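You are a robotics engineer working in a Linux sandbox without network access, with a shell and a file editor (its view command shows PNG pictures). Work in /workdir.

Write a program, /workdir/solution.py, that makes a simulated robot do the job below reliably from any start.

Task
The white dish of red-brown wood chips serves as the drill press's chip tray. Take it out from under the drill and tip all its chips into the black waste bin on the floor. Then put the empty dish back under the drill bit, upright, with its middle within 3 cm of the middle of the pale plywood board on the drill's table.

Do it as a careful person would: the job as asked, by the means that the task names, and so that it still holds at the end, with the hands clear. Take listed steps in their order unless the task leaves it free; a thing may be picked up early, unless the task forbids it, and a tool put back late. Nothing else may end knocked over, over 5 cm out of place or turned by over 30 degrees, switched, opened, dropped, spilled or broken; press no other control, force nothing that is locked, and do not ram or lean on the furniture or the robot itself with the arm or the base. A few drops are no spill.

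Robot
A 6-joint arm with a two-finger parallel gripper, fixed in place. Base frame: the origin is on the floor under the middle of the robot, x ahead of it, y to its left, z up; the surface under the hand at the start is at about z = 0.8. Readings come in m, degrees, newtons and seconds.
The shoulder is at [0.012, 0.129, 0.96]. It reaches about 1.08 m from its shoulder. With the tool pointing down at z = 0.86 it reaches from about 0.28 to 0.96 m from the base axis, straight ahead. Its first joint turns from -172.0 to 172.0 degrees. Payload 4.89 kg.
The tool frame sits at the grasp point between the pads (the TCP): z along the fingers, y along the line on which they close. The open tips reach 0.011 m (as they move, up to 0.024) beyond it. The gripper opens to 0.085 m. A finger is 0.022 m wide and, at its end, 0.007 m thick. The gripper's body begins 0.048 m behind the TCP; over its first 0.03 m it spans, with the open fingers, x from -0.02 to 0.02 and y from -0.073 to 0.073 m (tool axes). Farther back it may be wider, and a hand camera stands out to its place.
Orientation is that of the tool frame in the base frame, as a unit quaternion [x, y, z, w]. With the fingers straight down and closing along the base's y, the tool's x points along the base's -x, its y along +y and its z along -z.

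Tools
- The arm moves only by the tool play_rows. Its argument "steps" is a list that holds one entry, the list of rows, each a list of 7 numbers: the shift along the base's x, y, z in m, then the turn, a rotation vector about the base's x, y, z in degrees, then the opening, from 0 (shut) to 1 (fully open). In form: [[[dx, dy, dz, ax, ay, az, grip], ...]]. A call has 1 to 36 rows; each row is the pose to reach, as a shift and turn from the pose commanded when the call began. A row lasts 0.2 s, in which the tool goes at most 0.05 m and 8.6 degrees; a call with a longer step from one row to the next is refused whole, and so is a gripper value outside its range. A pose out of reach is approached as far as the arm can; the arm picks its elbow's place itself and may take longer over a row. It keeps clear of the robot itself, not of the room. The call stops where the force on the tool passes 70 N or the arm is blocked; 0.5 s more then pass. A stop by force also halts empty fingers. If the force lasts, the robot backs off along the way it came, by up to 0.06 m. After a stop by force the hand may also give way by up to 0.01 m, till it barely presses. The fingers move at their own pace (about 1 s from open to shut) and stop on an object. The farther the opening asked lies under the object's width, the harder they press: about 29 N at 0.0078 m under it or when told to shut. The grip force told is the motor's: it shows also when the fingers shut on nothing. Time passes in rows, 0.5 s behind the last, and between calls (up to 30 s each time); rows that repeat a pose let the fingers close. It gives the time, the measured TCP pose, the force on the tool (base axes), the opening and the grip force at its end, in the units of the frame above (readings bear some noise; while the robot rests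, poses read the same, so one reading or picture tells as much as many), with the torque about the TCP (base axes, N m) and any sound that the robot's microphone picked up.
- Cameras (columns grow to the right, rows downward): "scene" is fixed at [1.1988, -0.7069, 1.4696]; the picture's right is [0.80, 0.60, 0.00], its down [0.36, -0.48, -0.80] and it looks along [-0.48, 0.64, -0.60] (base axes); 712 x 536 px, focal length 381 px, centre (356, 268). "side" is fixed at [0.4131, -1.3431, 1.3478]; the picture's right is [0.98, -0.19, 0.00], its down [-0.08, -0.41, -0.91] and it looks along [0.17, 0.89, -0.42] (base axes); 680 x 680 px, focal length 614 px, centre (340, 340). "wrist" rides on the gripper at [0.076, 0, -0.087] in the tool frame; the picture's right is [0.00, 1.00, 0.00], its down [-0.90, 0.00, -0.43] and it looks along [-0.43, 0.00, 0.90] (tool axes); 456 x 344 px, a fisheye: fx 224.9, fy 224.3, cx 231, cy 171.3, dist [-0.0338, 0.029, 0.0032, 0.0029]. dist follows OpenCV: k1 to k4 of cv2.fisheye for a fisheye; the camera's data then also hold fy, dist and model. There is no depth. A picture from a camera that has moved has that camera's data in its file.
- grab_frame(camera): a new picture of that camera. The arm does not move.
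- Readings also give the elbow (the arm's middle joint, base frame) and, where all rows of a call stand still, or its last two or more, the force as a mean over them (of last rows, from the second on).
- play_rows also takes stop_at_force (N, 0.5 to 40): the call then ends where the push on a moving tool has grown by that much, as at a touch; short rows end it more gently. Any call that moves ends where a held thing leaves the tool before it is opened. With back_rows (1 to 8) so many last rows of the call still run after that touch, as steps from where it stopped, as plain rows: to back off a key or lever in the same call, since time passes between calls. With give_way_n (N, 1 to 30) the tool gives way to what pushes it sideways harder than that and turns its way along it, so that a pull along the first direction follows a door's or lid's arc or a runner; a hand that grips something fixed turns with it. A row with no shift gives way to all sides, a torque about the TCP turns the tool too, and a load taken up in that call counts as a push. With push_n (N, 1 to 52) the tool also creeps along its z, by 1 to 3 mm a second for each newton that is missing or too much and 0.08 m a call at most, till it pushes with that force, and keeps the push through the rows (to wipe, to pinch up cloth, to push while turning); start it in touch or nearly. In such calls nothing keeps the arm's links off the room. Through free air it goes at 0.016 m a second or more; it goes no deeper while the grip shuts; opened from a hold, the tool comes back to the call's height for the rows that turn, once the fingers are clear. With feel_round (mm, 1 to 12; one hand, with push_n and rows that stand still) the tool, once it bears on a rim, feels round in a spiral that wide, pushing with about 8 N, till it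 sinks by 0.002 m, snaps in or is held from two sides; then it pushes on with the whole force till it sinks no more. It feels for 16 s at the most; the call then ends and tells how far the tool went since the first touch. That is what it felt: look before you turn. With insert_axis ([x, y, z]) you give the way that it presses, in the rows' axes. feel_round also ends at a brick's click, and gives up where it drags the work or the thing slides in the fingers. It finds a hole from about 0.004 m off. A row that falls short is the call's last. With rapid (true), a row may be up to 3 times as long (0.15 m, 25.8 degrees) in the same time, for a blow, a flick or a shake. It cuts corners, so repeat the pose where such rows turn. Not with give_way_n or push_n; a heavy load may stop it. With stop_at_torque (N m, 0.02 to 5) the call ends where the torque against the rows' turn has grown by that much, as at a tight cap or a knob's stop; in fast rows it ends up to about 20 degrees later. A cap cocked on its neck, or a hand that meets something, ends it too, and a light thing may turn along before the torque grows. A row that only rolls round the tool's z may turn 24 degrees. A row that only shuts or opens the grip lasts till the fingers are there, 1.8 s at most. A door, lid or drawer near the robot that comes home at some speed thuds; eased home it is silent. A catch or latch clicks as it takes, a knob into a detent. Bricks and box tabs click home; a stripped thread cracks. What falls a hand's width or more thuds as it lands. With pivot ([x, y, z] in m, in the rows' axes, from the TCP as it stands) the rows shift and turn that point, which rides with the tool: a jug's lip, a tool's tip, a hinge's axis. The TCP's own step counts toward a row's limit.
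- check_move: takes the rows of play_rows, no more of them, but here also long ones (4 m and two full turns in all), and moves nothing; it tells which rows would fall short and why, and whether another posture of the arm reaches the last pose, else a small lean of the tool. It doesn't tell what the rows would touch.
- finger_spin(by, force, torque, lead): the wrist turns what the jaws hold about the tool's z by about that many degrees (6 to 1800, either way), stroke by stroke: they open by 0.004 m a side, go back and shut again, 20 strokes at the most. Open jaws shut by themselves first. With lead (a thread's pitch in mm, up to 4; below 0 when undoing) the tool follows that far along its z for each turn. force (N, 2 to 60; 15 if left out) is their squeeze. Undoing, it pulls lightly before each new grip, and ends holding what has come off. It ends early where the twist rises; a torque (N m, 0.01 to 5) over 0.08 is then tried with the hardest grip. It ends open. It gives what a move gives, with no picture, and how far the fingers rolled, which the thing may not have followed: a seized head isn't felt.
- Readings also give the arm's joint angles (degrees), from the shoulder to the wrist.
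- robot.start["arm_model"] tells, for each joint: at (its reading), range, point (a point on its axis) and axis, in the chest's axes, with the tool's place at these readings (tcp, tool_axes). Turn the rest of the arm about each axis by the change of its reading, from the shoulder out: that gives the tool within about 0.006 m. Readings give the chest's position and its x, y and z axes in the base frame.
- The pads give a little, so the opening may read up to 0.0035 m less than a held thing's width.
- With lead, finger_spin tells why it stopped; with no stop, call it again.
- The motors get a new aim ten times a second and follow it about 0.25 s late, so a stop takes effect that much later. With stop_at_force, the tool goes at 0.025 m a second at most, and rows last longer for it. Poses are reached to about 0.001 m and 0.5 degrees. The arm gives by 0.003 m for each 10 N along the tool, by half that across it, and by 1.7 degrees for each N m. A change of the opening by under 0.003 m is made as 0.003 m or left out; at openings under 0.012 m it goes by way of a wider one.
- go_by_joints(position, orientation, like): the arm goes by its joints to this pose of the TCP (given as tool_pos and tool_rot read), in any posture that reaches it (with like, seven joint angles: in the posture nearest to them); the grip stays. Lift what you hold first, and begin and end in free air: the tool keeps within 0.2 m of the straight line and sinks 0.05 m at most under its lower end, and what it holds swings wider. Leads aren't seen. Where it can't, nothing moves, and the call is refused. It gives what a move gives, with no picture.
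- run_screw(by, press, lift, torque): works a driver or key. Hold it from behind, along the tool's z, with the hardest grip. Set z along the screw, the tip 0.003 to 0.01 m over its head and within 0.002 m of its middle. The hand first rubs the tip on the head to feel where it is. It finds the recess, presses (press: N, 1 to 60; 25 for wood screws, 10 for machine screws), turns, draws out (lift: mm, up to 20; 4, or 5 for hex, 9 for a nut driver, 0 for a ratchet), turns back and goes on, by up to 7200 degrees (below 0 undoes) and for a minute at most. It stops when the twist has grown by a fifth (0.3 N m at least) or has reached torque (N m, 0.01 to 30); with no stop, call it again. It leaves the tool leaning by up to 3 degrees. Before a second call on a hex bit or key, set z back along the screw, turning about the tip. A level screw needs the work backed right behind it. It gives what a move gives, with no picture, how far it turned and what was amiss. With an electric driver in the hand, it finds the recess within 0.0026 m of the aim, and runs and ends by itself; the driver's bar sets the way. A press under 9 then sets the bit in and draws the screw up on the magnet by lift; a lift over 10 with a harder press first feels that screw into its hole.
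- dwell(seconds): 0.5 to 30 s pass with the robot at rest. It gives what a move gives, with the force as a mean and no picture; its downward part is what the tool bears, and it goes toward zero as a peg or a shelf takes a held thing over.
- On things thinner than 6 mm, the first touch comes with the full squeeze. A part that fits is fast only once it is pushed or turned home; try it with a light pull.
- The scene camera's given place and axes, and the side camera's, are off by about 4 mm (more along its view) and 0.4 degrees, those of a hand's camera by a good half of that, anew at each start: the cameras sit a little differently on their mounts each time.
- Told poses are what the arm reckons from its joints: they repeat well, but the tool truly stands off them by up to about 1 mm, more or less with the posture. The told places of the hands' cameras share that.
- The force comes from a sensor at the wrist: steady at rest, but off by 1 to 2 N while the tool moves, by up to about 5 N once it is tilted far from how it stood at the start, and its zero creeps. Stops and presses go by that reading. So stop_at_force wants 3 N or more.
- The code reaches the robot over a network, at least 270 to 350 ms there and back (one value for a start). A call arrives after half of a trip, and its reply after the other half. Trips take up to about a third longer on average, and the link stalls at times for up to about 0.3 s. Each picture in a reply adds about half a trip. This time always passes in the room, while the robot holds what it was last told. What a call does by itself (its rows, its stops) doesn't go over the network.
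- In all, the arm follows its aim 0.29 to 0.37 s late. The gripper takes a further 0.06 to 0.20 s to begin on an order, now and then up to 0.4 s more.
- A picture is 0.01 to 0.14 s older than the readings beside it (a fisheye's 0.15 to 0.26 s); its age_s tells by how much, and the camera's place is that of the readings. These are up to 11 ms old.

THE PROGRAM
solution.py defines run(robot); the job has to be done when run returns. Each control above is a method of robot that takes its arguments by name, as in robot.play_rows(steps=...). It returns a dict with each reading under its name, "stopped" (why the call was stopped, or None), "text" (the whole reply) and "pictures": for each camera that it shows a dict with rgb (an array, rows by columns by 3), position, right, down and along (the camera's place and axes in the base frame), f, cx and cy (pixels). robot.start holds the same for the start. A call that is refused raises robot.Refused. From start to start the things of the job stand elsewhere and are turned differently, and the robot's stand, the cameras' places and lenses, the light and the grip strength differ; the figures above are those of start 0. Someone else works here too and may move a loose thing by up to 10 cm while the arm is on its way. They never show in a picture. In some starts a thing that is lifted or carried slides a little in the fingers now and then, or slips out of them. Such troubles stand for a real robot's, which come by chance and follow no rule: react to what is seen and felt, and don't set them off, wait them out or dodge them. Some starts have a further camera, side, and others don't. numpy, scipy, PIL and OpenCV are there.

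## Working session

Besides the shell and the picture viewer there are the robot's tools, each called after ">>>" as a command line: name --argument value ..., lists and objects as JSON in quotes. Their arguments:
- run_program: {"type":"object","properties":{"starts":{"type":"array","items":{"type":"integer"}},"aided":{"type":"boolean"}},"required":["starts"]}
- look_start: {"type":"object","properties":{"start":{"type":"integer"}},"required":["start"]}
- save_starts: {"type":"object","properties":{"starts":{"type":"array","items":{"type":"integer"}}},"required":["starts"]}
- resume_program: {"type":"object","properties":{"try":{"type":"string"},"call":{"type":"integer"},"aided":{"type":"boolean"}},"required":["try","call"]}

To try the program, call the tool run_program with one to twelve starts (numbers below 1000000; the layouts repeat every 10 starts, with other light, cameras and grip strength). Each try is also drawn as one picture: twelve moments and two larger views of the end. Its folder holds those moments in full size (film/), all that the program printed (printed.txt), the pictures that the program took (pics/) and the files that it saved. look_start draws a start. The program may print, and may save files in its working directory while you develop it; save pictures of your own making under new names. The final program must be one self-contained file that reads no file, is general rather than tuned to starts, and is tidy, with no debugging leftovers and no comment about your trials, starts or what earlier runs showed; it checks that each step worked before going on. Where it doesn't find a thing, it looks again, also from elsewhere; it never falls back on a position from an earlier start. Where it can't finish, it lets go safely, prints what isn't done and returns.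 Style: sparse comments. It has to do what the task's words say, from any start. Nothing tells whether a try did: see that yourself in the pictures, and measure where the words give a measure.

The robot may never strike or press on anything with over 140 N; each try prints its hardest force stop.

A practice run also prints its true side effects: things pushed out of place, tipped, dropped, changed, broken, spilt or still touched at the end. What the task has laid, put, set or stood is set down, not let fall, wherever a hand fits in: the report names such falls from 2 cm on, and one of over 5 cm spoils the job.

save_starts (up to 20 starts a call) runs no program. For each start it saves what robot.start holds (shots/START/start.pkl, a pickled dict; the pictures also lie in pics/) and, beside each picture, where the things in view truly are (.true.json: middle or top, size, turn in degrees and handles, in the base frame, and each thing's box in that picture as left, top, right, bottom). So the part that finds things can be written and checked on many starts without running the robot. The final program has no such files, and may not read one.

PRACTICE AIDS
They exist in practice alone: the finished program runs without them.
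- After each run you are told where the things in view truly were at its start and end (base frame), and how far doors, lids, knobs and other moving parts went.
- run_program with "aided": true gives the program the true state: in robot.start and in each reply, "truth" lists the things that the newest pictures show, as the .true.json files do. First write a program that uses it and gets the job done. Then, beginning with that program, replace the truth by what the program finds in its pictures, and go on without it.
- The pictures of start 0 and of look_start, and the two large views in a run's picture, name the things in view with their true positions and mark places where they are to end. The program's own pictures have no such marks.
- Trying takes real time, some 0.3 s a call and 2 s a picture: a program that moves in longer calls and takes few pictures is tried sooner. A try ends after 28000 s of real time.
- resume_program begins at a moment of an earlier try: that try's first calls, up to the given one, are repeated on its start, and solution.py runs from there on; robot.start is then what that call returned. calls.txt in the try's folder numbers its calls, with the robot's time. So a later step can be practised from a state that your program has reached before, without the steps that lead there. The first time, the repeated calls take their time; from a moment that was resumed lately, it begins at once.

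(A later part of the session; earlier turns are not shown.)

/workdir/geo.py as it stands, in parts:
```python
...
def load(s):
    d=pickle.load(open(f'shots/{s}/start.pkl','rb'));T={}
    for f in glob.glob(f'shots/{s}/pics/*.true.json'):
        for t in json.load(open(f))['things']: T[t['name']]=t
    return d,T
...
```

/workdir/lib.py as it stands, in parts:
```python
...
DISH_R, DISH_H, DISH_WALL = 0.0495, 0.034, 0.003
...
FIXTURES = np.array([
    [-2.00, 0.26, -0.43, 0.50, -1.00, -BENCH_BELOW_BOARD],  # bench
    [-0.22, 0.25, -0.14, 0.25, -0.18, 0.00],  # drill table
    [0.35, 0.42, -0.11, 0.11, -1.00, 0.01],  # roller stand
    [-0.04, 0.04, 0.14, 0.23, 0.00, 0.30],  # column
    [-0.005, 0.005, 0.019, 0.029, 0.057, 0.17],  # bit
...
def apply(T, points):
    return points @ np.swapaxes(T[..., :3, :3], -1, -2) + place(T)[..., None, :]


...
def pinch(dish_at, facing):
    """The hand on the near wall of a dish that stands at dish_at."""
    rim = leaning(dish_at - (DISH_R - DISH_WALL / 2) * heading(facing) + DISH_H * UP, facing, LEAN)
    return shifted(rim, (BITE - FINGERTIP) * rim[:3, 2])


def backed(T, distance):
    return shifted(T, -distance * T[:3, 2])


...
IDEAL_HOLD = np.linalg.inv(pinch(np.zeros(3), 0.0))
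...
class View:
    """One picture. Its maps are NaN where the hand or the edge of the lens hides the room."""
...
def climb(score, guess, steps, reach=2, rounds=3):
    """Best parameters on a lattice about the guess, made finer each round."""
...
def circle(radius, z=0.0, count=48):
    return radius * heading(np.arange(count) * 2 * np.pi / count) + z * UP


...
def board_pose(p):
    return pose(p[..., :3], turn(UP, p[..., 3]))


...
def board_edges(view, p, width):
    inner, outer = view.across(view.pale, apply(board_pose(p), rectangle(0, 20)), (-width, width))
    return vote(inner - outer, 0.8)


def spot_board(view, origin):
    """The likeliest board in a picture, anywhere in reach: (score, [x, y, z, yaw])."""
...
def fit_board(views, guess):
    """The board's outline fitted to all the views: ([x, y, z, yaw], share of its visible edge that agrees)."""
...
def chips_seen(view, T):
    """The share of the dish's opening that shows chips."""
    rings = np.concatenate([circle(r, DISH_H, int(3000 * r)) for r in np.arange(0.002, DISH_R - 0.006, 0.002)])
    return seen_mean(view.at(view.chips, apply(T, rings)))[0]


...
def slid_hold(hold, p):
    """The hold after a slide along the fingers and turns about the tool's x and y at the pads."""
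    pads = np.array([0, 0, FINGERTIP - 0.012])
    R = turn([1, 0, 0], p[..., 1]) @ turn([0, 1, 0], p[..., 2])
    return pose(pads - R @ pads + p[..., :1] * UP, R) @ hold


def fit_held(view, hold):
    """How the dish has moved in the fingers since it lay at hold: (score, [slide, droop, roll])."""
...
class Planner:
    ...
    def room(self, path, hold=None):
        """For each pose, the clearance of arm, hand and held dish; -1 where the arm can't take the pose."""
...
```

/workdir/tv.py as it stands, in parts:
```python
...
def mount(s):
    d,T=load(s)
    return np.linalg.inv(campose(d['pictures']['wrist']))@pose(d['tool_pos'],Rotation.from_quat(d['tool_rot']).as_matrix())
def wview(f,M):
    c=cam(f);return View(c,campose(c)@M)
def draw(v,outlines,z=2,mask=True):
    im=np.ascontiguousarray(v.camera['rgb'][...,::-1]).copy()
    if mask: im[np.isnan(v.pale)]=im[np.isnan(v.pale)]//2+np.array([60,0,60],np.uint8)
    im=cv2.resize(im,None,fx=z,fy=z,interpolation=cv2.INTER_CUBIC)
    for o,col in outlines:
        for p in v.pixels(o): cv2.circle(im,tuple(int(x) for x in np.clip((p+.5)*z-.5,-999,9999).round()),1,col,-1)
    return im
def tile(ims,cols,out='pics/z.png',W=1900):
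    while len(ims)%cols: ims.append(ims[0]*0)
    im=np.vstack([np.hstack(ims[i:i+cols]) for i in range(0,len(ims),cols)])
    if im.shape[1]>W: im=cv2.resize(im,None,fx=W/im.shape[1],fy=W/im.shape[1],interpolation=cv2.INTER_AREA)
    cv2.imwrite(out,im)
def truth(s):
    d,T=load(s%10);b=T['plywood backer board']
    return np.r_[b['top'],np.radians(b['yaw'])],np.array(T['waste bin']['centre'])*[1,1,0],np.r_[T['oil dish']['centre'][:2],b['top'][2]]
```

View /workdir/pics/z.png

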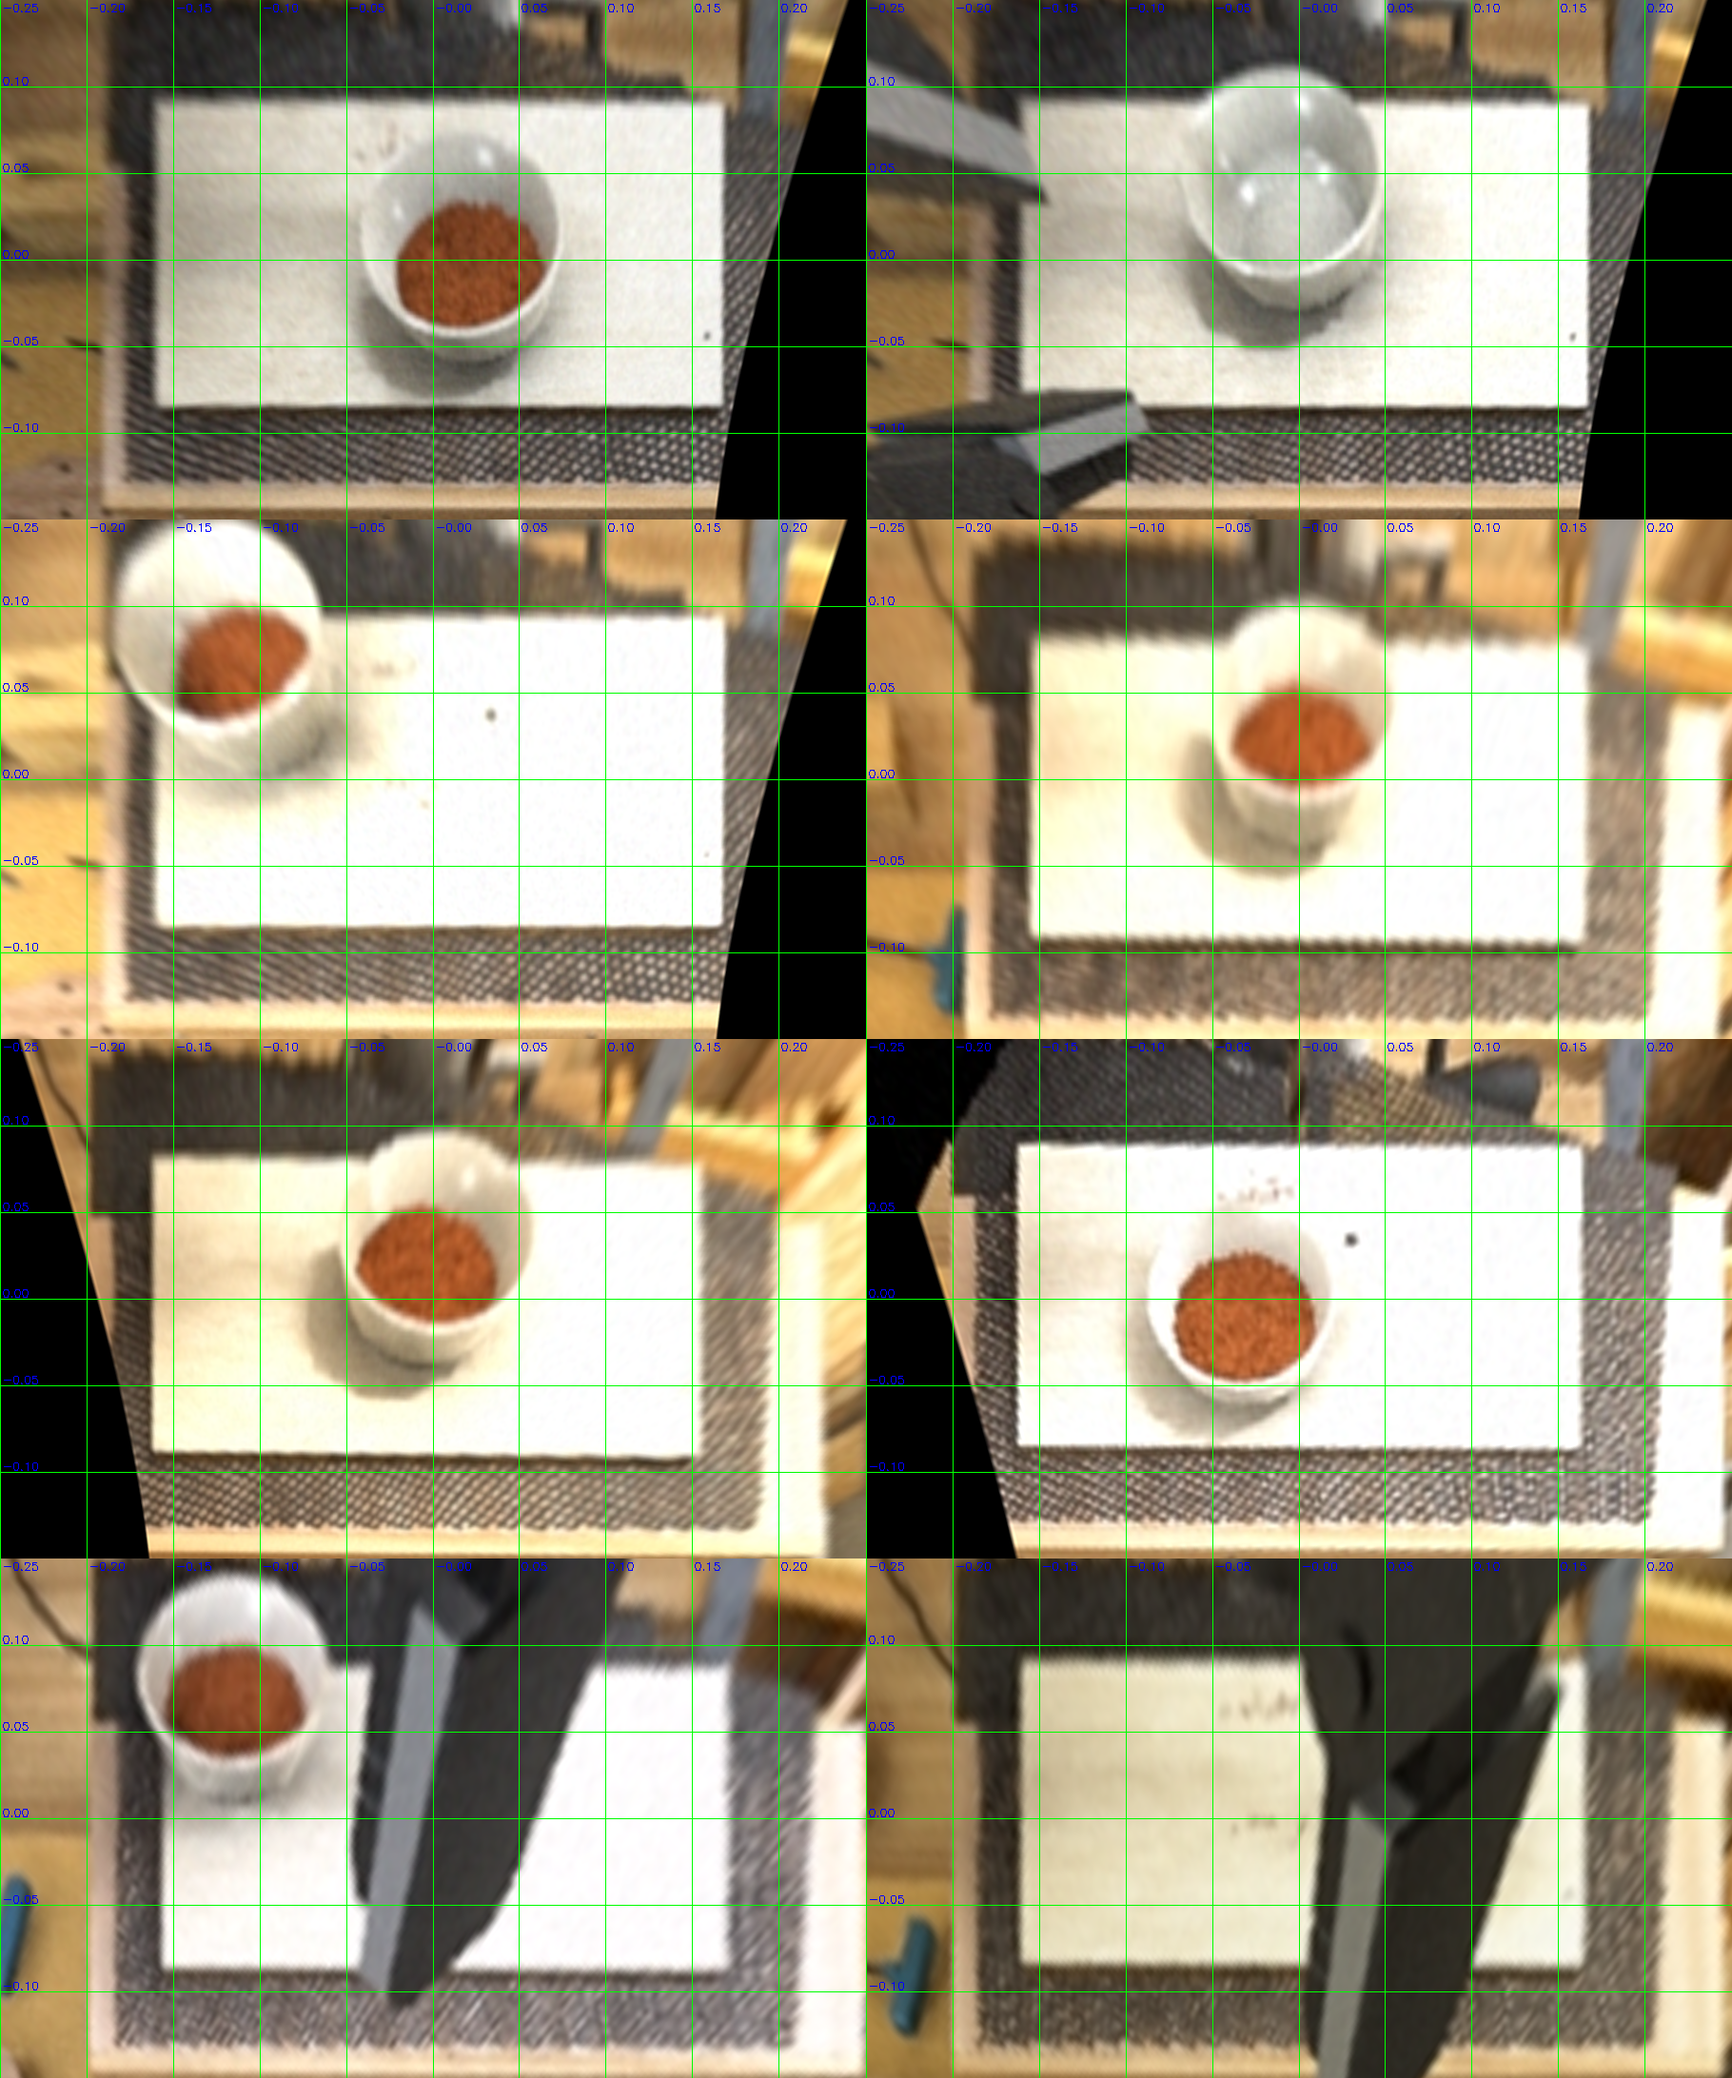

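```bash
cd /workdir && cut -c1-200 runs/004_start5/printed.txt; cat runs/004_start5/calls.txt | head -5
```

```text
look 6.9 [0.5488, 0.4078, 1.1418] [-0.5, -0.6, -0.9] w 0.0852 0.0 rel [-96.3, -54.6, 265.8] (0, 64.0, [0.982, 1.016]) None []
look2 10.2 [0.5619, 0.5571, 1.0835] [-0.7, 0.3, 0.4] w 0.0245 0.1 rel [-0.0, -69.7, 125.4] (0, 64.0, [0.982, 1.016]) None []
pre 12.9 [0.5982, 0.5927, 1.0534] [-0.3, 0.0, 0.0] w 0.0245 0.1 rel [-0.4, -36.2, 76.7] (0, 64.0, [0.982, 1.016]) None []
in 15.9 [0.6095, 0.6054, 1.0162] [-0.2, -0.3, 0.0] w 0.0245 0.0 rel [0.4, -36.2, 36.1] (0, 64.0, [0.982, 1.016]) None []
shut 17.7 [0.6095, 0.6053, 1.0162] [-0.2, -0.2, 0.3] w 0.006 28.9 rel [-0.3, -36.9, 36.4] (1, 65.0, [0.982, 1.017]) None []
lift 19.8 [0.6098, 0.6042, 1.0262] [-0.7, 0.3, -1.7] w 0.006 28.8 rel [-0.1, -36.8, 36.3] (0, 66.0, [0.991, 1.026]) None []
out 22.6 [0.5723, 0.567, 1.026] [0.3, -0.1, -1.4] w 0.006 29.6 rel [-0.6, -36.7, 36.1] (1, 66.0, [0.991, 1.026]) None []
out 24.8 [0.5336, 0.5287, 1.0257] [0.1, 0.2, -1.3] w 0.006 29.0 rel [-0.0, -36.4, 37.2] (0, 65.0, [0.99, 1.024]) None []
out 27.1 [0.4962, 0.4907, 1.0262] [-0.6, -0.1, -1.5] w 0.006 28.7 rel [-0.2, -35.8, 37.0] (1, 66.0, [0.99, 1.026]) None []
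out 29.1 [0.4852, 0.4801, 1.0561] [-0.5, 0.0, -2.1] w 0.006 28.9 rel [-0.8, -36.1, 37.7] (0, 65.0, [1.02, 1.055]) None []
out 31.2 [0.4742, 0.4696, 1.0857] [-0.2, -0.3, -1.7] w 0.006 29.3 rel [0.3, -36.3, 37.7] (1, 65.0, [1.05, 1.085]) None []
(array([ 0.76996796, -0.08230376,  0.631     ]), np.float64(4.537856055185257), np.float64(0.0), np.float64(-2.680571401709037), np.float64(0.020553394139572856), np.float64(0.04507589620468503))
way 36.8 [0.5856, 0.3906, 1.0862] [0.3, -0.2, -1.4] w 0.006 29.0 rel [-0.9, -36.4, 37.3] (0, 27.0, [1.05, 1.085]) None []
way 39.9 [0.6813, 0.286, 1.0855] [0.7, -0.3, -1.5] w 0.0055 28.3 rel [-0.9, -36.9, 38.3] (0, -13.0, [1.049, 1.084]) None []
way 43.1 [0.755, 0.1573, 1.086] [1.3, -0.3, -1.8] w 0.0055 28.5 rel [-0.6, -36.6, 38.2] (1, -52.0, [1.05, 1.085]) None []
way 46.3 [0.8017, 0.0111, 1.0861] [1.0, -0.2, -1.3] w 0.0055 29.0 rel [-1.0, -36.6, 38.2] (1, -90.0, [1.049, 1.085]) None []
down 49.6 [0.801, 0.0113, 0.9346] [0.8, 0.2, -1.0] w 0.0055 28.6 rel [-0.9, -37.1, 37.9] (1, -90.0, [0.898, 0.933]) None []
down 52.4 [0.8017, 0.0105, 0.7831] [0.6, -0.7, -1.8] w 0.0043 26.9 rel [-0.3, -35.9, 48.9] (1, -95.0, [0.736, 0.772]) None []
down 55.2 [0.8007, 0.0112, 0.6321] [1.4, -0.6, -1.4] w 0.0043 27.2 rel [-1.2, -35.3, 48.6] (1, -95.0, [0.585, 0.621]) None []
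tip 58.9 [0.7943, -0.0115, 0.6949] [-0.8, 0.3, -2.0] w 0.0043 26.6 rel [-0.4, -35.0, 51.6] (41, -91.0, [0.584, 0.688]) None []
tip 62.5 [0.7698, -0.0829, 0.7297] [-0.6, -0.6, -2.3] w 0.0043 27.4 rel [-0.9, -35.2, 51.6] (91, -16.0, [0.616, 0.736]) None []
tip 65.7 [0.7497, -0.1426, 0.7058] [0.9, -1.7, -4.1] w 0.0043 26.9 rel [-0.5, -36.5, 51.0] (129, 51.0, [0.627, 0.741]) None []
level 69.4 [0.7692, -0.0838, 0.7289] [-0.9, -0.7, -2.5] w 0.0043 27.9 rel [-0.2, -35.9, 50.4] (89, -24.0, [0.615, 0.735]) None []
level 73.0 [0.7936, -0.0114, 0.6948] [-0.7, -0.2, -1.0] w 0.0043 27.1 rel [-0.2, -36.0, 50.1] (39, -92.0, [0.586, 0.688]) None []
level 76.2 [0.8014, 0.0115, 0.6324] [0.9, -0.3, -1.6] w 0.0043 27.2 rel [-0.1, -36.2, 50.7] (0, -95.0, [0.584, 0.619]) None []
up 78.7 [0.8013, 0.0108, 0.7074] [0.9, -0.8, -1.9] w 0.0043 27.0 rel [-0.3, -34.1, 56.0] (4, -96.0, [0.65, 0.692]) None []
up 81.4 [0.8012, 0.0109, 0.8592] [1.0, -0.6, -1.2] w 0.0043 27.0 rel [-0.4, -34.3, 55.9] (4, -96.0, [0.802, 0.844]) None []
up 84.3 [0.8013, 0.011, 1.01] [1.1, -1.0, -1.5] w 0.0043 26.7 rel [-0.4, -34.0, 55.8] (4, -95.0, [0.953, 0.995]) None []
up 86.2 [0.8017, 0.0107, 1.0856] [1.3, -0.7, -1.3] w 0.0043 27.6 rel [0.3, -33.4, 55.8] (4, -96.0, [1.028, 1.07]) None []
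back 88.9 [0.7821, 0.0865, 1.086] [1.4, -0.9, -1.3] w 0.0043 27.2 rel [-0.5, -33.3, 55.2] (4, -76.0, [1.029, 1.071]) None []
back 91.5 [0.7386, 0.1917, 1.086] [1.8, -0.7, -1.7] w 0.0043 27.7 rel [0.2, -33.5, 55.3] (4, -48.0, [1.028, 1.071]) None []
back 94.1 [0.6812, 0.2861, 1.0863] [0.9, -0.9, -0.9] w 0.0043 26.6 rel [0.3, -31.0, 58.8] (8, -19.0, [1.021, 1.071]) None []
back 96.8 [0.6112, 0.3667, 1.0856] [1.2, -0.8, 0.0] w 0.0 22.1 rel [9.4, 59.3, 258.0] (172, -102.0, [0.802, 0.853]) stopped in row 8: the held thing left the tool; the commanded pose is now the measur
1 6.9 s play_rows
2 7.2 s grab_frame
3 10.2 s play_rows
4 10.5 s grab_frame
5 12.9 s play_rows
```

```bash
cd /workdir && cat > t3.py <<'EOF'
from tv import *
import lib
for s,fs in [(4,['runs/004_start4/pics/003_wrist.png','runs/004_start4/pics/005_wrist.png','runs/004_start4/pics/060_wrist.png']),(5,['runs/004_start5/pics/003_wrist.png','runs/004_start5/pics/005_wrist.png']),(8,['runs/002_start8/pics/002_wrist.png','runs/002_start8/pics/005_wrist.png']),(1,['shots/1/pics/000_wrist.png'])]:
    M=mount(s);tb,tn,td=truth(s);vs=[wview(f,M) for f in fs]
    best=None
    for L in np.arange(0.316,0.336,0.003):
        for W in np.arange(0.168,0.182,0.003):
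            lib.BOARD_L,lib.BOARD_W=L,W
            p=tb
            for w,st in((5,0.003),(1.8,0.001)):
                p,sc=climb(lambda p:sum(board_edges(v,p,w) for v in vs),p,[st,st,0,st*4],rounds=3)
            if best is None or sc>best[0]: best=(sc,L,W,p-tb)
    print(s,best)
EOF
python3 t3.py
```

```text
4 (np.float32(1.0938306), np.float64(0.319), np.float64(0.17700000000000002), array([ 0.0088, -0.002 ,  0.    , -0.007 ]))
5 (np.float32(0.42633885), np.float64(0.334), np.float64(0.18000000000000002), array([0.003 , 0.0025, 0.    , 0.001 ]))
8 (np.float32(0.7710916), np.float64(0.328), np.float64(0.171), array([-0.0005, -0.0055,  0.    , -0.003 ]))
1 (np.float32(0.40585867), np.float64(0.331), np.float64(0.17400000000000002), array([-0.0003,  0.001 ,  0.    ,  0.01  ]))
```

```bash
cd /workdir && sed -i 's/^BOARD_L, BOARD_W = .*/BOARD_L, BOARD_W = 0.326, 0.175/' src/a_base.py && cat src/*.py > lib.py && cat > t4.py <<'EOF'
from tv import *
import time
ims=[]
print((IDEAL_HOLD@[0,0,DISH_H/2,1])[:3])
for s,run,ks in [(5,'004_start5',[10,13,21,28,34,39,45,51]),(4,'004_start4',[10,20,27,38,44,50,60,63])]:
    M=mount(s)
    for k in ks:
        v=wview(f'runs/{run}/pics/{k:03d}_wrist.png',M);t=time.time()
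        sc,p=fit_held(v,IDEAL_HOLD);H=slid_hold(IDEAL_HOLD,p)
        print(s,k,'%.2f'%sc,'%.1f'%(p[0]*1000),np.degrees(p[1:]).round(1),((H@[0,0,DISH_H/2,1])[:3]*1000).round(1),'chips %.3f'%chips_seen(v,v.tool@H),'%.2fs'%(time.time()-t))
        ims.append(draw(v,[(apply(v.tool@H,circle(DISH_R,DISH_H)),(255,0,0))],3,False)[250:900,200:950])
tile(ims,4)
EOF
python3 t4.py; cat > t5.py <<'EOF'
from tv import *
ims=[]
for s in range(10):
    d,T=load(s);v=View(d['pictures']['scene']);k=Planner(d);print(s,k.origin,d['tool_pos'],d['joint angles'])
    ims.append(draw(v,[(np.array([[-0.09,-0.17,z] for z in np.arange(0.8,1.8,0.03)]),(0,255,0))],1,False))
tile(ims,4,'pics/y.png')
EOF
python3 t5.py
```

```text
[ 0.     -0.0363  0.0317]
5 10 0.52 3.8 [-15.5   4.4] [  1.5 -29.7  44.4] chips 0.924 0.09s
5 13 0.51 1.0 [-17.5  -0.7] [ -0.2 -28.7  42.7] chips 0.939 0.09s
5 21 0.50 3.8 [-15.8   4.1] [  1.4 -29.6  44.5] chips 0.923 0.10s
5 28 0.47 5.0 [-15.3   3.7] [  1.3 -29.9  45.5] chips 0.912 0.09s
5 34 0.60 24.0 [-13.    5.6] [  1.9 -31.   63.3] chips 0.903 0.10s
5 39 0.41 20.8 [2.7 1.4] [  0.5 -37.2  50.7] chips 0.000 0.10s
5 45 0.31 22.5 [-9.3  0.7] [  0.2 -32.7  59.8] chips 0.000 0.09s
5 51 0.20 23.3 [-3.   2.3] [  0.8 -35.2  56.8] chips 0.000 0.09s
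4 10 0.58 25.0 [-1.8 14.6] [  5.  -35.7  57.2] chips 0.782 0.10s
4 20 0.59 25.8 [-1.  15.4] [  5.2 -36.   57.4] chips 0.761 0.10s
4 27 0.52 5.2 [-16.5   4.2] [  1.4 -29.3  46.4] chips 0.893 0.10s
4 38 0.49 7.8 [3.  0.4] [  0.1 -37.3  37.5] chips 0.000 0.10s
4 44 0.43 8.0 [0.5 1.4] [  0.5 -36.5  39.4] chips 0.000 0.09s
4 50 0.36 9.0 [0.7 2.3] [  0.8 -36.6  40.2] chips 0.000 0.10s
4 60 0.44 21.2 [ 1.  12.4] [  4.2 -36.6  51.9] chips 0.000 0.10s
4 63 0.44 11.0 [1.8 2.6] [  0.9 -36.9  41.5] chips 0.000 0.10s
0 [0.06   0.     0.9601] [0.3093, 0.2348, 1.2995] [20.3, -18.4, 0.0, 81.3, 62.9, 90.0, 20.2]
1 [0.06   0.0001 0.96  ] [0.1266, 0.3669, 1.2968] [58.6, -14.5, 0.0, 79.3, 64.7, 90.0, 58.6]
2 [0.0598 0.     0.9601] [0.4325, 0.1946, 1.256] [9.0, -10.2, 0.0, 82.4, 72.2, 90.0, 9.0]
3 [0.06   0.     0.9601] [0.5107, -0.124, 1.1981] [-32.1, -5.4, 0.0, 87.1, 81.7, 90.0, -32.1]
4 [ 0.06   -0.0001  0.9601] [0.5513, 0.0992, 1.1982] [-4.1, -0.7, 0.0, 82.6, 81.9, 90.0, -4.1]
5 [0.0599 0.     0.9601] [0.4684, 0.3081, 1.1961] [21.8, 0.7, 0.0, 81.5, 82.1, 90.0, 21.9]
6 [0.0601 0.     0.9599] [0.3751, -0.1, 1.2942] [-41.5, -20.3, 0.0, 83.4, 63.2, 90.0, -41.6]
7 [ 0.06   -0.0002  0.9601] [0.2069, 0.426, 1.232] [53.7, -6.9, 0.0, 83.3, 76.4, 90.1, 53.7]
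8 [0.06 0.   0.96] [0.2696, 0.4511, 1.2196] [49.4, -0.7, 0.0, 79.4, 78.7, 90.0, 49.5]
9 [0.0601 0.     0.9599] [0.4844, -0.1771, 1.2119] [-39.6, -6.2, 0.0, 85.6, 79.5, 90.0, -39.6]
```

View /workdir/pics/z.png

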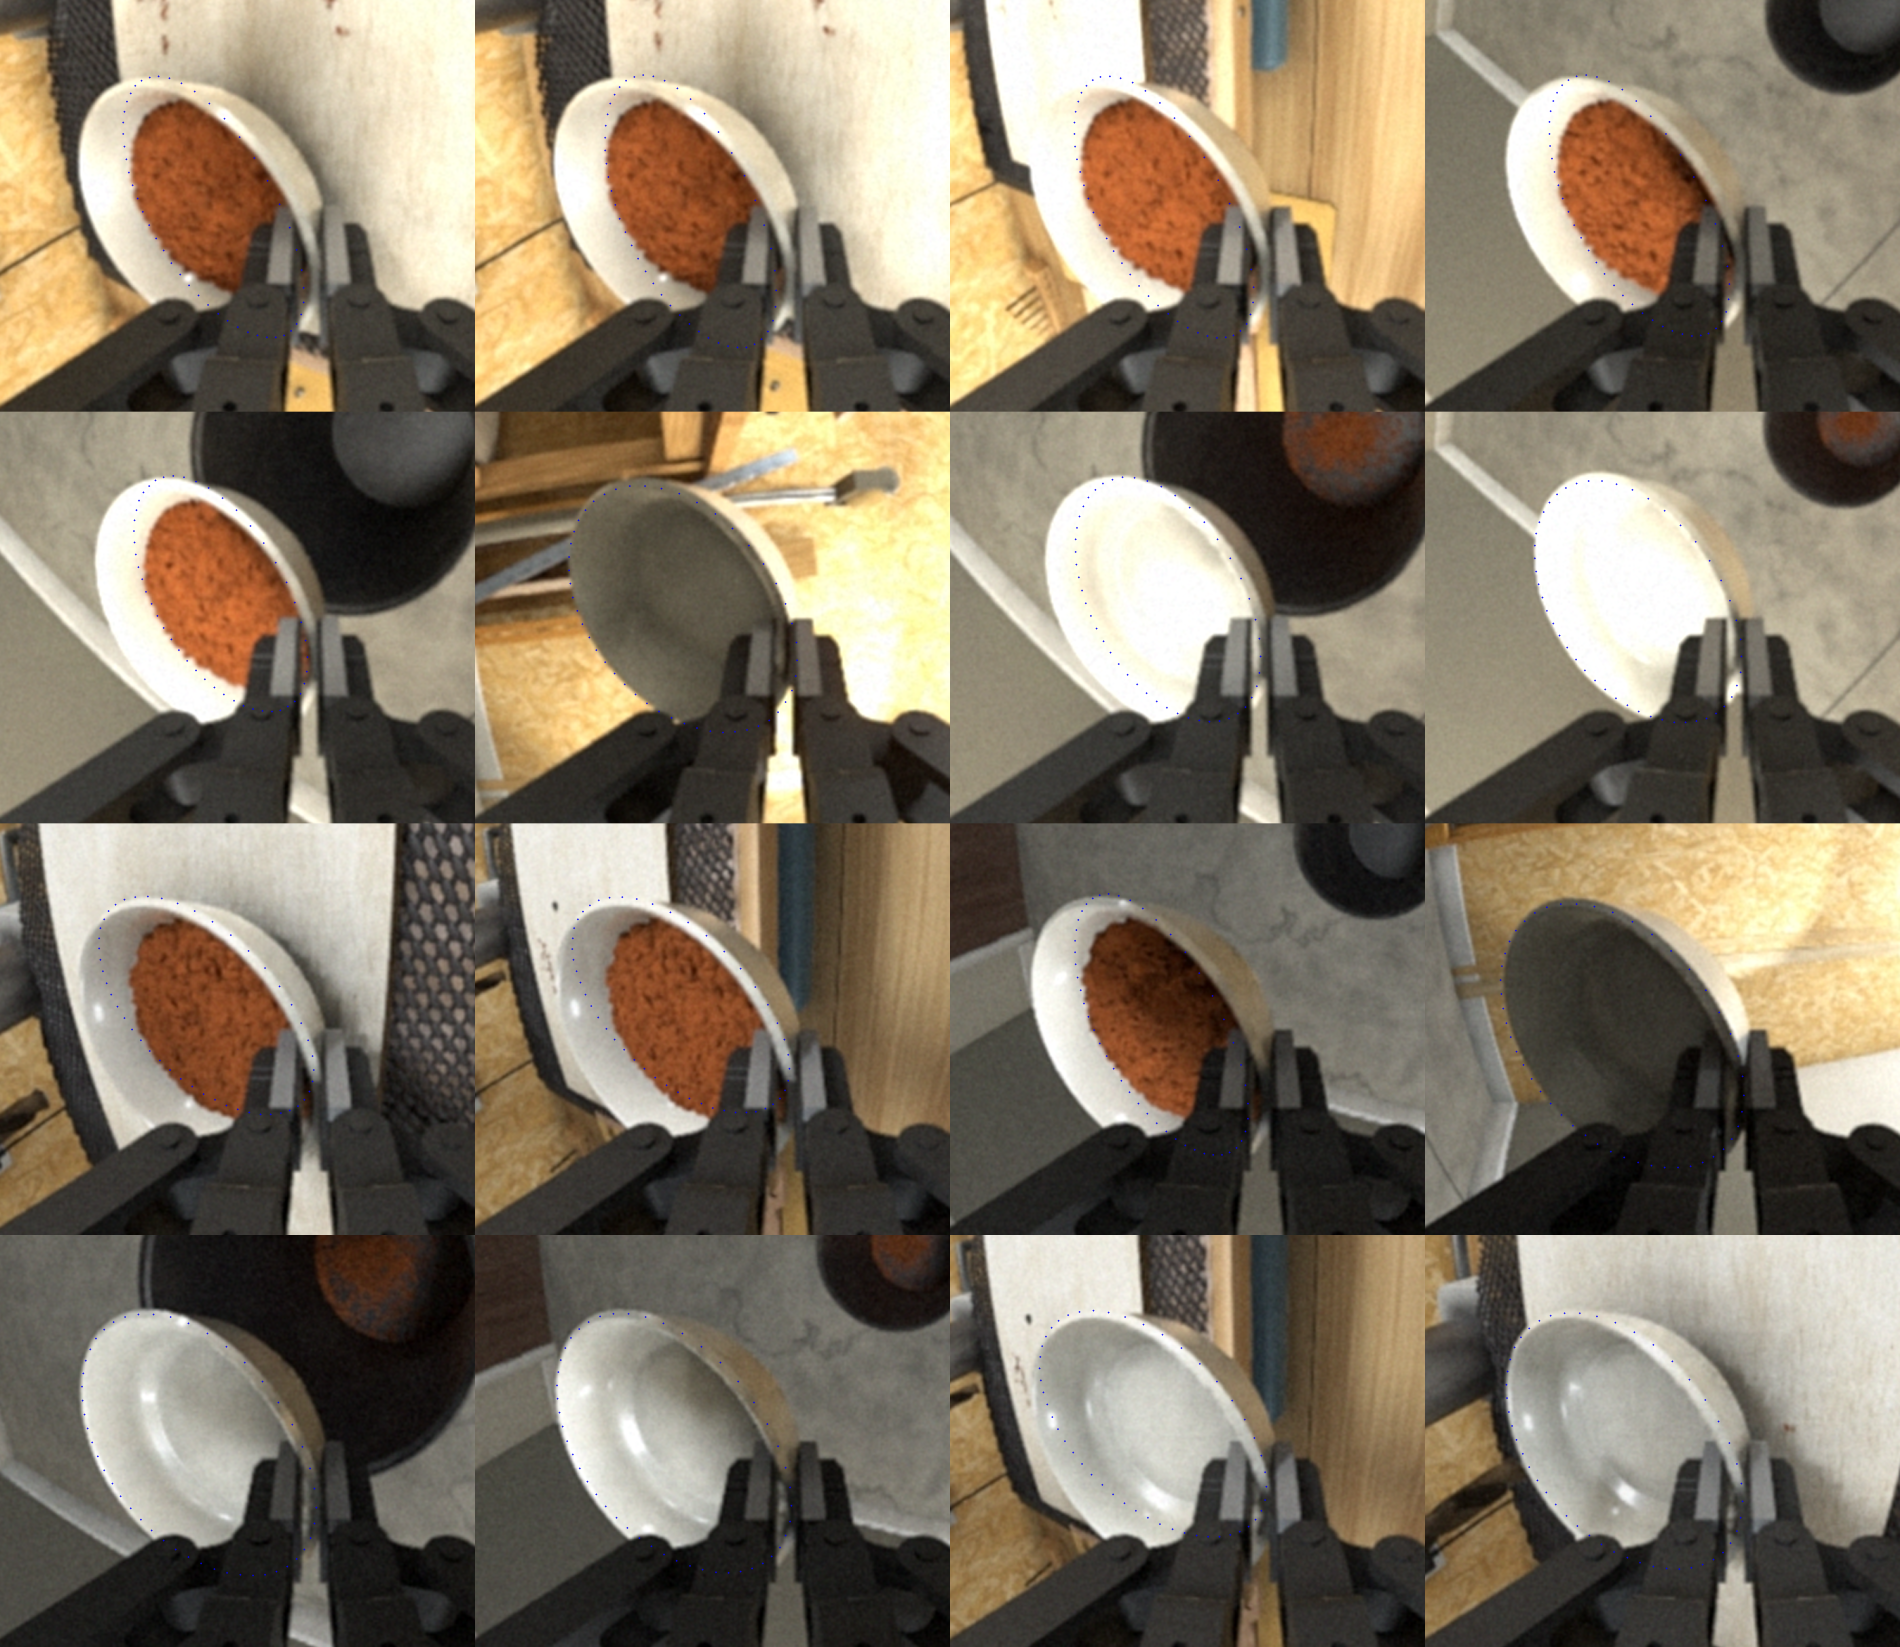

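View /workdir/pics/y.png

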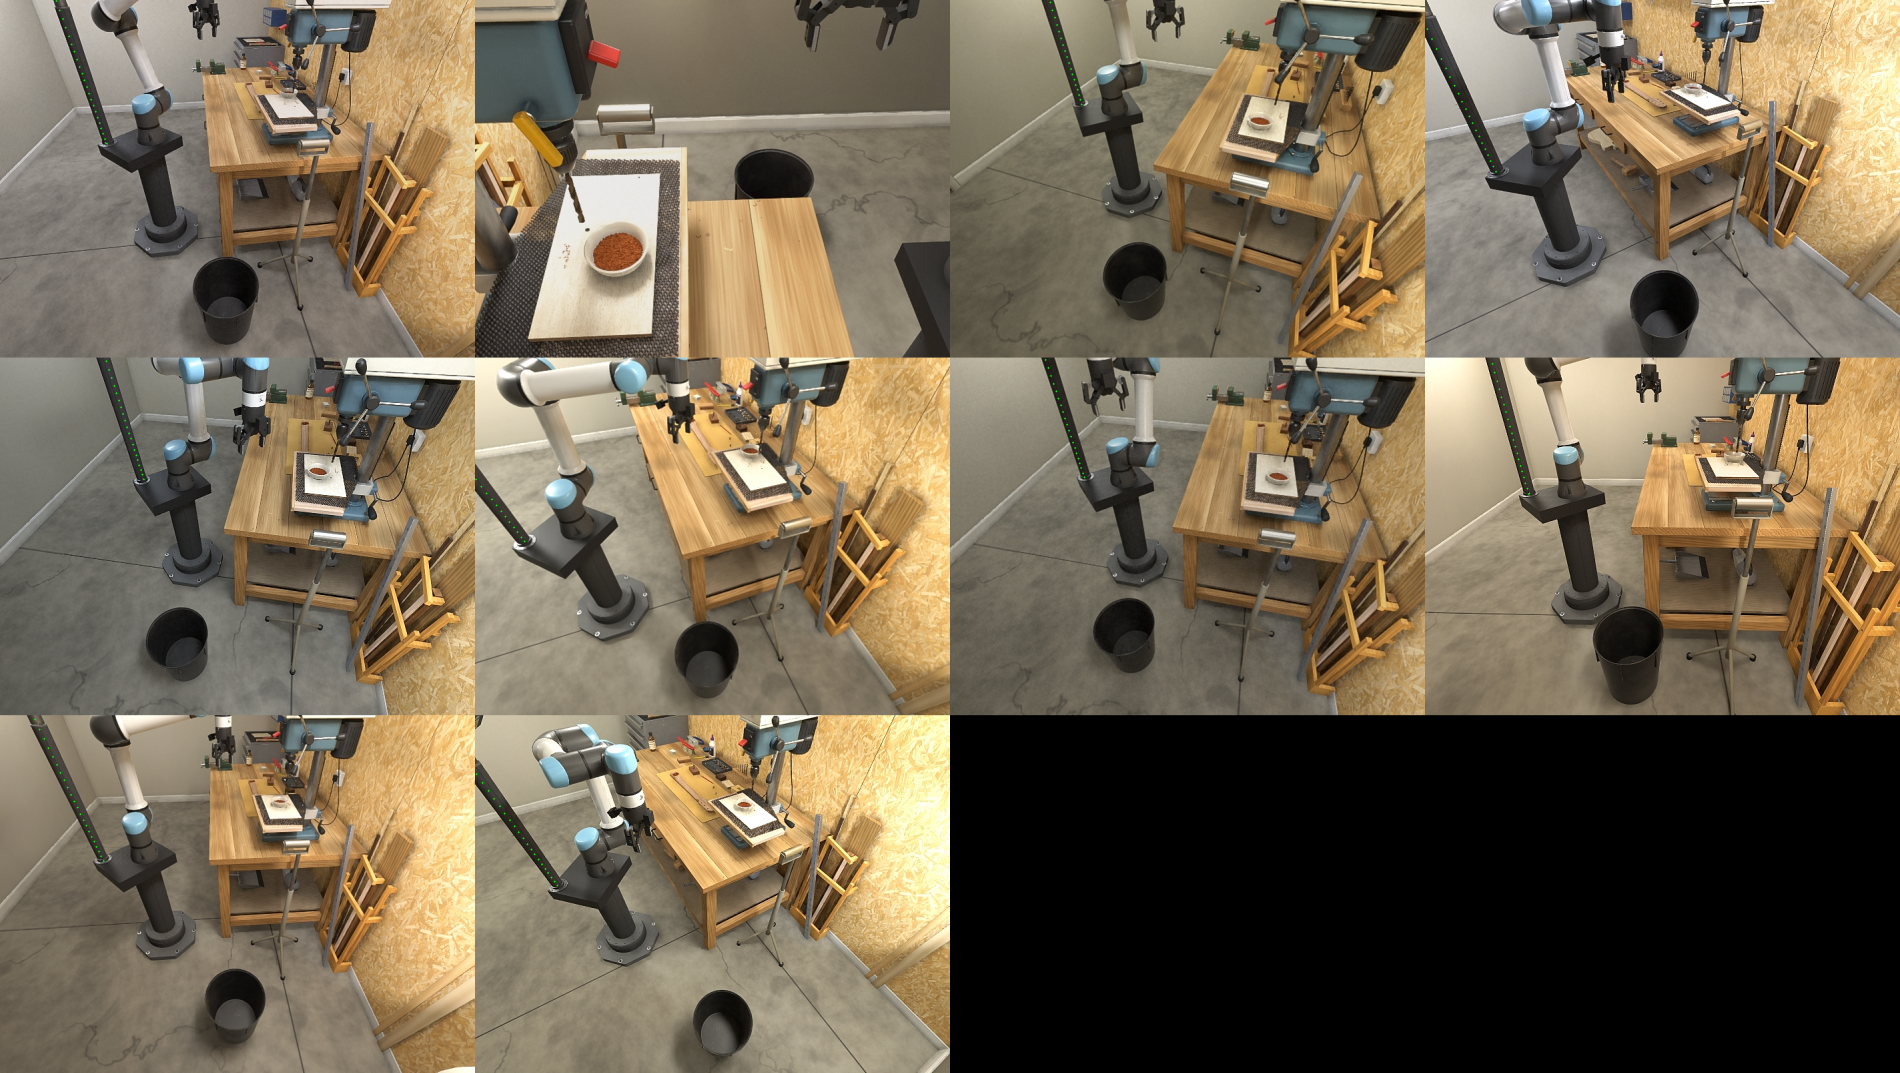

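```bash
cd /workdir && cat > t_board.py <<'EOF'
from tv import *
import time,sys
np.set_printoptions(linewidth=200,suppress=True,precision=3)
for s in range(20):
    d,T=load(s);k=Planner(d);tb,tn,td=truth(s)
    v=View(d['pictures']['scene']);t=time.time()
    sc,p=spot_board(v,k.origin);t1=time.time()-t
    q,ag=fit_board([v],p)
    print(s,'board %.2f'%sc,p-tb,'%.1fs'%t1,q-tb,'%.2f'%ag)
EOF
python3 t_board.py
cat > t6.py <<'EOF'
from tv import *
np.set_printoptions(linewidth=250,suppress=True,precision=0)
import lib
lib.FIXTURES=np.delete(FIXTURES,1,0)
for s in [0,1,3,8]:
    d,T=load(s);k=Planner(d);tb,tn,td=truth(s);B=board_pose(tb);k.board=B
    print(s)
    for v in (0.09,0.06,0.04,0.02,0,-0.04):
        row=[]
        for u in np.arange(-0.16,0.161,0.04):
            at=apply(B,np.array([[u,v,0]]))[0];offs=np.arange(-60,61,10)
            r=np.array([k.room(np.stack([pinch(at,tb[3]+np.radians(90+o)),backed(pinch(at,tb[3]+np.radians(90+o)),.045)])).min() for o in offs])
            i=np.argmax(np.minimum(r,0.03)-1e-4*abs(offs))
            row.append('%4.0f/%4.0f@%3d'%(r[6]*1000,r[i]*1000,offs[i]))
        print('%5.2f'%v,' | '.join(row))
EOF
python3 t6.py
```

```text
0 board 0.30 [ 0.013 -0.036  0.015  0.016] 1.0s [ 0.013 -0.012  0.009 -0.026] 0.94
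1 board 0.65 [ 0.012 -0.014 -0.014 -0.014] 0.2s [ 0.001 -0.002 -0.009 -0.005] 0.99
2 board 0.47 [ 0.008 -0.007  0.003 -0.014] 1.3s [ 0.006 -0.012  0.008  0.004] 1.00
3 board 0.49 [ 0.011 -0.116  0.038 -0.113] 0.6s [ 0.013 -0.104  0.032 -0.062] 0.95
4 board 0.67 [ 0.009 -0.004 -0.009  0.046] 1.0s [-0.014  0.015 -0.024  0.007] 0.99
5 board 0.20 [-0.008  0.027 -0.026  0.06 ] 0.6s [-0.009  0.045 -0.037 -0.003] 0.88
6 board 0.51 [ 0.025  0.     0.003 -0.032] 0.9s [ 0.007  0.007 -0.003 -0.011] 1.00
7 board 0.07 [ 0.01  -0.028  0.003  0.019] 0.8s [ 0.006 -0.006 -0.001 -0.017] 0.85
8 board 0.43 [-0.006  0.002  0.003 -0.078] 0.5s [-0.007  0.016 -0.003 -0.009] 1.00
9 board 0.69 [-0.003  0.018 -0.02   0.002] 0.3s [ 0.001  0.023 -0.018 -0.028] 1.00
10 board 0.42 [-0.009  0.026 -0.02  -0.004] 0.4s [-0.007  0.044 -0.027  0.005] 0.90
11 board 0.63 [ 0.014 -0.01   0.009 -0.019] 0.3s [ 0.001  0.002  0.008 -0.007] 1.00
12 board 0.71 [ 0.     0.041 -0.009 -0.01 ] 0.4s [-0.008  0.05  -0.016 -0.01 ] 1.00
13 board 0.65 [-0.009  0.022 -0.003 -0.043] 0.2s [ 0.007  0.01  -0.012 -0.004] 0.94
14 board 0.46 [ 0.009  0.004 -0.003  0.016] 1.0s [-0.012  0.04  -0.022 -0.008] 1.00
15 board 0.59 [ 0.01   0.015  0.009 -0.016] 0.3s [ 0.013  0.011 -0.004 -0.001] 0.85
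16 board 0.60 [0.013 0.006 0.009 0.01 ] 0.9s [ 0.001  0.008  0.007 -0.005] 0.99
17 board 0.53 [-0.02   0.01   0.02  -0.101] 0.3s [ 0.003  0.007 -0.007  0.007] 0.93
18 board 0.64 [ 0.03  -0.012 -0.003  0.   ] 0.4s [ 0.022 -0.017 -0.012 -0.009] 0.99
19 board 0.66 [-0.015 -0.002 -0.009 -0.002] 1.2s [-0.036  0.015 -0.022  0.004] 1.00
0
 0.09   28/  48@-10 |   -7/  32@-20 |  -35/  20@-40 |  -41/   0@-50 |  -46/ -25@-60 |  -38/ -35@ 20 |  -35/ -29@ 10 |  -28/ -16@ 40 |  -28/  15@ 40
 0.06   42/  42@  0 |   12/  32@-10 |   -9/  33@-30 |  -24/  10@-40 |  -26/ -16@-50 |  -20/ -12@ 10 |   -9/  -9@  0 |   -9/  -9@  0 |   -9/  15@ 40
 0.04   56/  56@  0 |   27/  43@-10 |   10/  41@-30 |   -5/  23@-50 |   -7/  -7@  0 |   -2/   7@ 10 |    6/   6@  0 |    6/   6@  0 |    6/  15@ 40
 0.02   68/  68@  0 |   43/  43@  0 |   30/  30@  0 |   14/  35@-50 |   13/  13@  0 |   16/  16@  0 |    9/   9@  0 |    9/   9@  0 |    9/  16@ 40
 0.00   83/  83@  0 |   61/  61@  0 |   44/  44@  0 |   31/  31@  0 |   30/  30@  0 |   32/  32@  0 |   22/  22@  0 |   22/  22@  0 |   22/  22@  0
-0.04  114/ 114@  0 |   95/  95@  0 |   75/  75@  0 |   65/  65@  0 |   65/  65@  0 |   63/  63@  0 |   58/  58@  0 |   58/  58@  0 |   58/  58@  0
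1
 0.09   28/  37@-10 |   -7/  31@-20 |  -35/  12@-30 |  -41/ -11@-40 |  -46/ -25@-60 |  -38/ -35@ 20 |  -35/ -29@ 10 |  -28/  -5@ 50 |  -28/  20@ 50
 0.06   42/  42@  0 |   12/  32@-10 |   -9/  33@-30 |  -24/  10@-40 |  -26/ -16@-50 |  -20/ -12@ 10 |   -9/  -9@  0 |   -9/  -9@  0 |   -9/  15@ 40
 0.04   56/  56@  0 |   27/  43@-10 |   10/  41@-30 |   -5/  23@-50 |   -7/  -7@  0 |   -2/   7@ 10 |    6/   6@  0 |    6/   6@  0 |    6/  15@ 40
 0.02   68/  68@  0 |   43/  43@  0 |   30/  30@  0 |   14/  35@-50 |   13/  13@  0 |   16/  16@  0 |    9/   9@  0 |    9/   9@  0 |    9/  16@ 40
 0.00   83/  83@  0 |   61/  61@  0 |   44/  44@  0 |   31/  31@  0 |   30/  30@  0 |   32/  32@  0 |   22/  22@  0 |   22/  22@  0 |   22/  22@  0
-0.04  114/ 114@  0 |   95/  95@  0 |   75/  75@  0 |   65/  65@  0 |   65/  65@  0 |   63/  63@  0 |   58/  58@  0 |   58/  58@  0 |   58/  58@  0
3
 0.09   28/  48@-10 |   -7/  32@-20 |  -35/  25@-40 |  -41/   0@-50 |  -46/ -25@-60 |  -38/ -35@ 20 |  -35/ -29@ 10 |  -28/ -28@  0 |  -28/   5@ 30
 0.06   42/  42@  0 |   12/  32@-10 |   -9/  33@-30 |  -24/  15@-60 |  -26/ -16@-50 |  -20/ -12@ 10 |   -9/  -9@  0 |   -9/  -9@  0 |   -9/  15@ 40
 0.04   56/  56@  0 |   27/  43@-10 |   10/  41@-30 |   -5/  23@-50 |   -7/  -7@  0 |   -2/   7@ 10 |    6/   6@  0 |    6/   6@  0 |    6/  15@ 40
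 0.02   68/  68@  0 |   43/  43@  0 |   30/  30@  0 |   14/  35@-50 |   13/  13@  0 |   16/  16@  0 |    9/   9@  0 |    9/   9@  0 |    9/  16@ 40
 0.00   83/  83@  0 |   61/  61@  0 |   44/  44@  0 |   31/  31@  0 |   30/  30@  0 |   32/  32@  0 |   22/  22@  0 |   22/  22@  0 |   22/  22@  0
-0.04  114/ 114@  0 |   95/  95@  0 |   75/  75@  0 |   65/  65@  0 |   65/  65@  0 |   63/  63@  0 |   58/  58@  0 |   58/  58@  0 |   58/  58@  0
8
 0.09   15/  15@  0 |   -7/  14@-10 |  -35/   4@-20 |  -41/ -12@-30 |  -46/ -29@-40 |  -38/ -35@ 20 |  -35/ -24@ 60 |  -28/   5@ 60 |  -28/  24@ 60
 0.06   37/  37@  0 |   12/  32@-10 |   -9/  16@-20 |  -24/   4@-40 |  -26/ -16@-50 |  -20/ -12@ 10 |   -9/  -9@  0 |   -9/   5@ 60 |   -9/  24@ 60
 0.04   53/  53@  0 |   27/  43@-10 |   10/  32@-30 |   -5/  17@-40 |   -7/  -7@  0 |   -2/   7@ 10 |    6/   6@  0 |    6/   6@  0 |    6/  24@ 60
 0.02   68/  68@  0 |   43/  43@  0 |   30/  30@  0 |   14/  27@-40 |   13/  13@  0 |   16/  16@  0 |    9/   9@  0 |    9/   9@  0 |    9/  24@ 60
 0.00   83/  83@  0 |   61/  61@  0 |   44/  44@  0 |   31/  31@  0 |   30/  30@  0 |   32/  32@  0 |   22/  22@  0 |   22/  22@  0 |   22/  22@  0
-0.04  114/ 114@  0 |   95/  95@  0 |   75/  75@  0 |   65/  65@  0 |   65/  65@  0 |   63/  63@  0 |   58/  58@  0 |   58/  58@  0 |   58/  58@  0
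```

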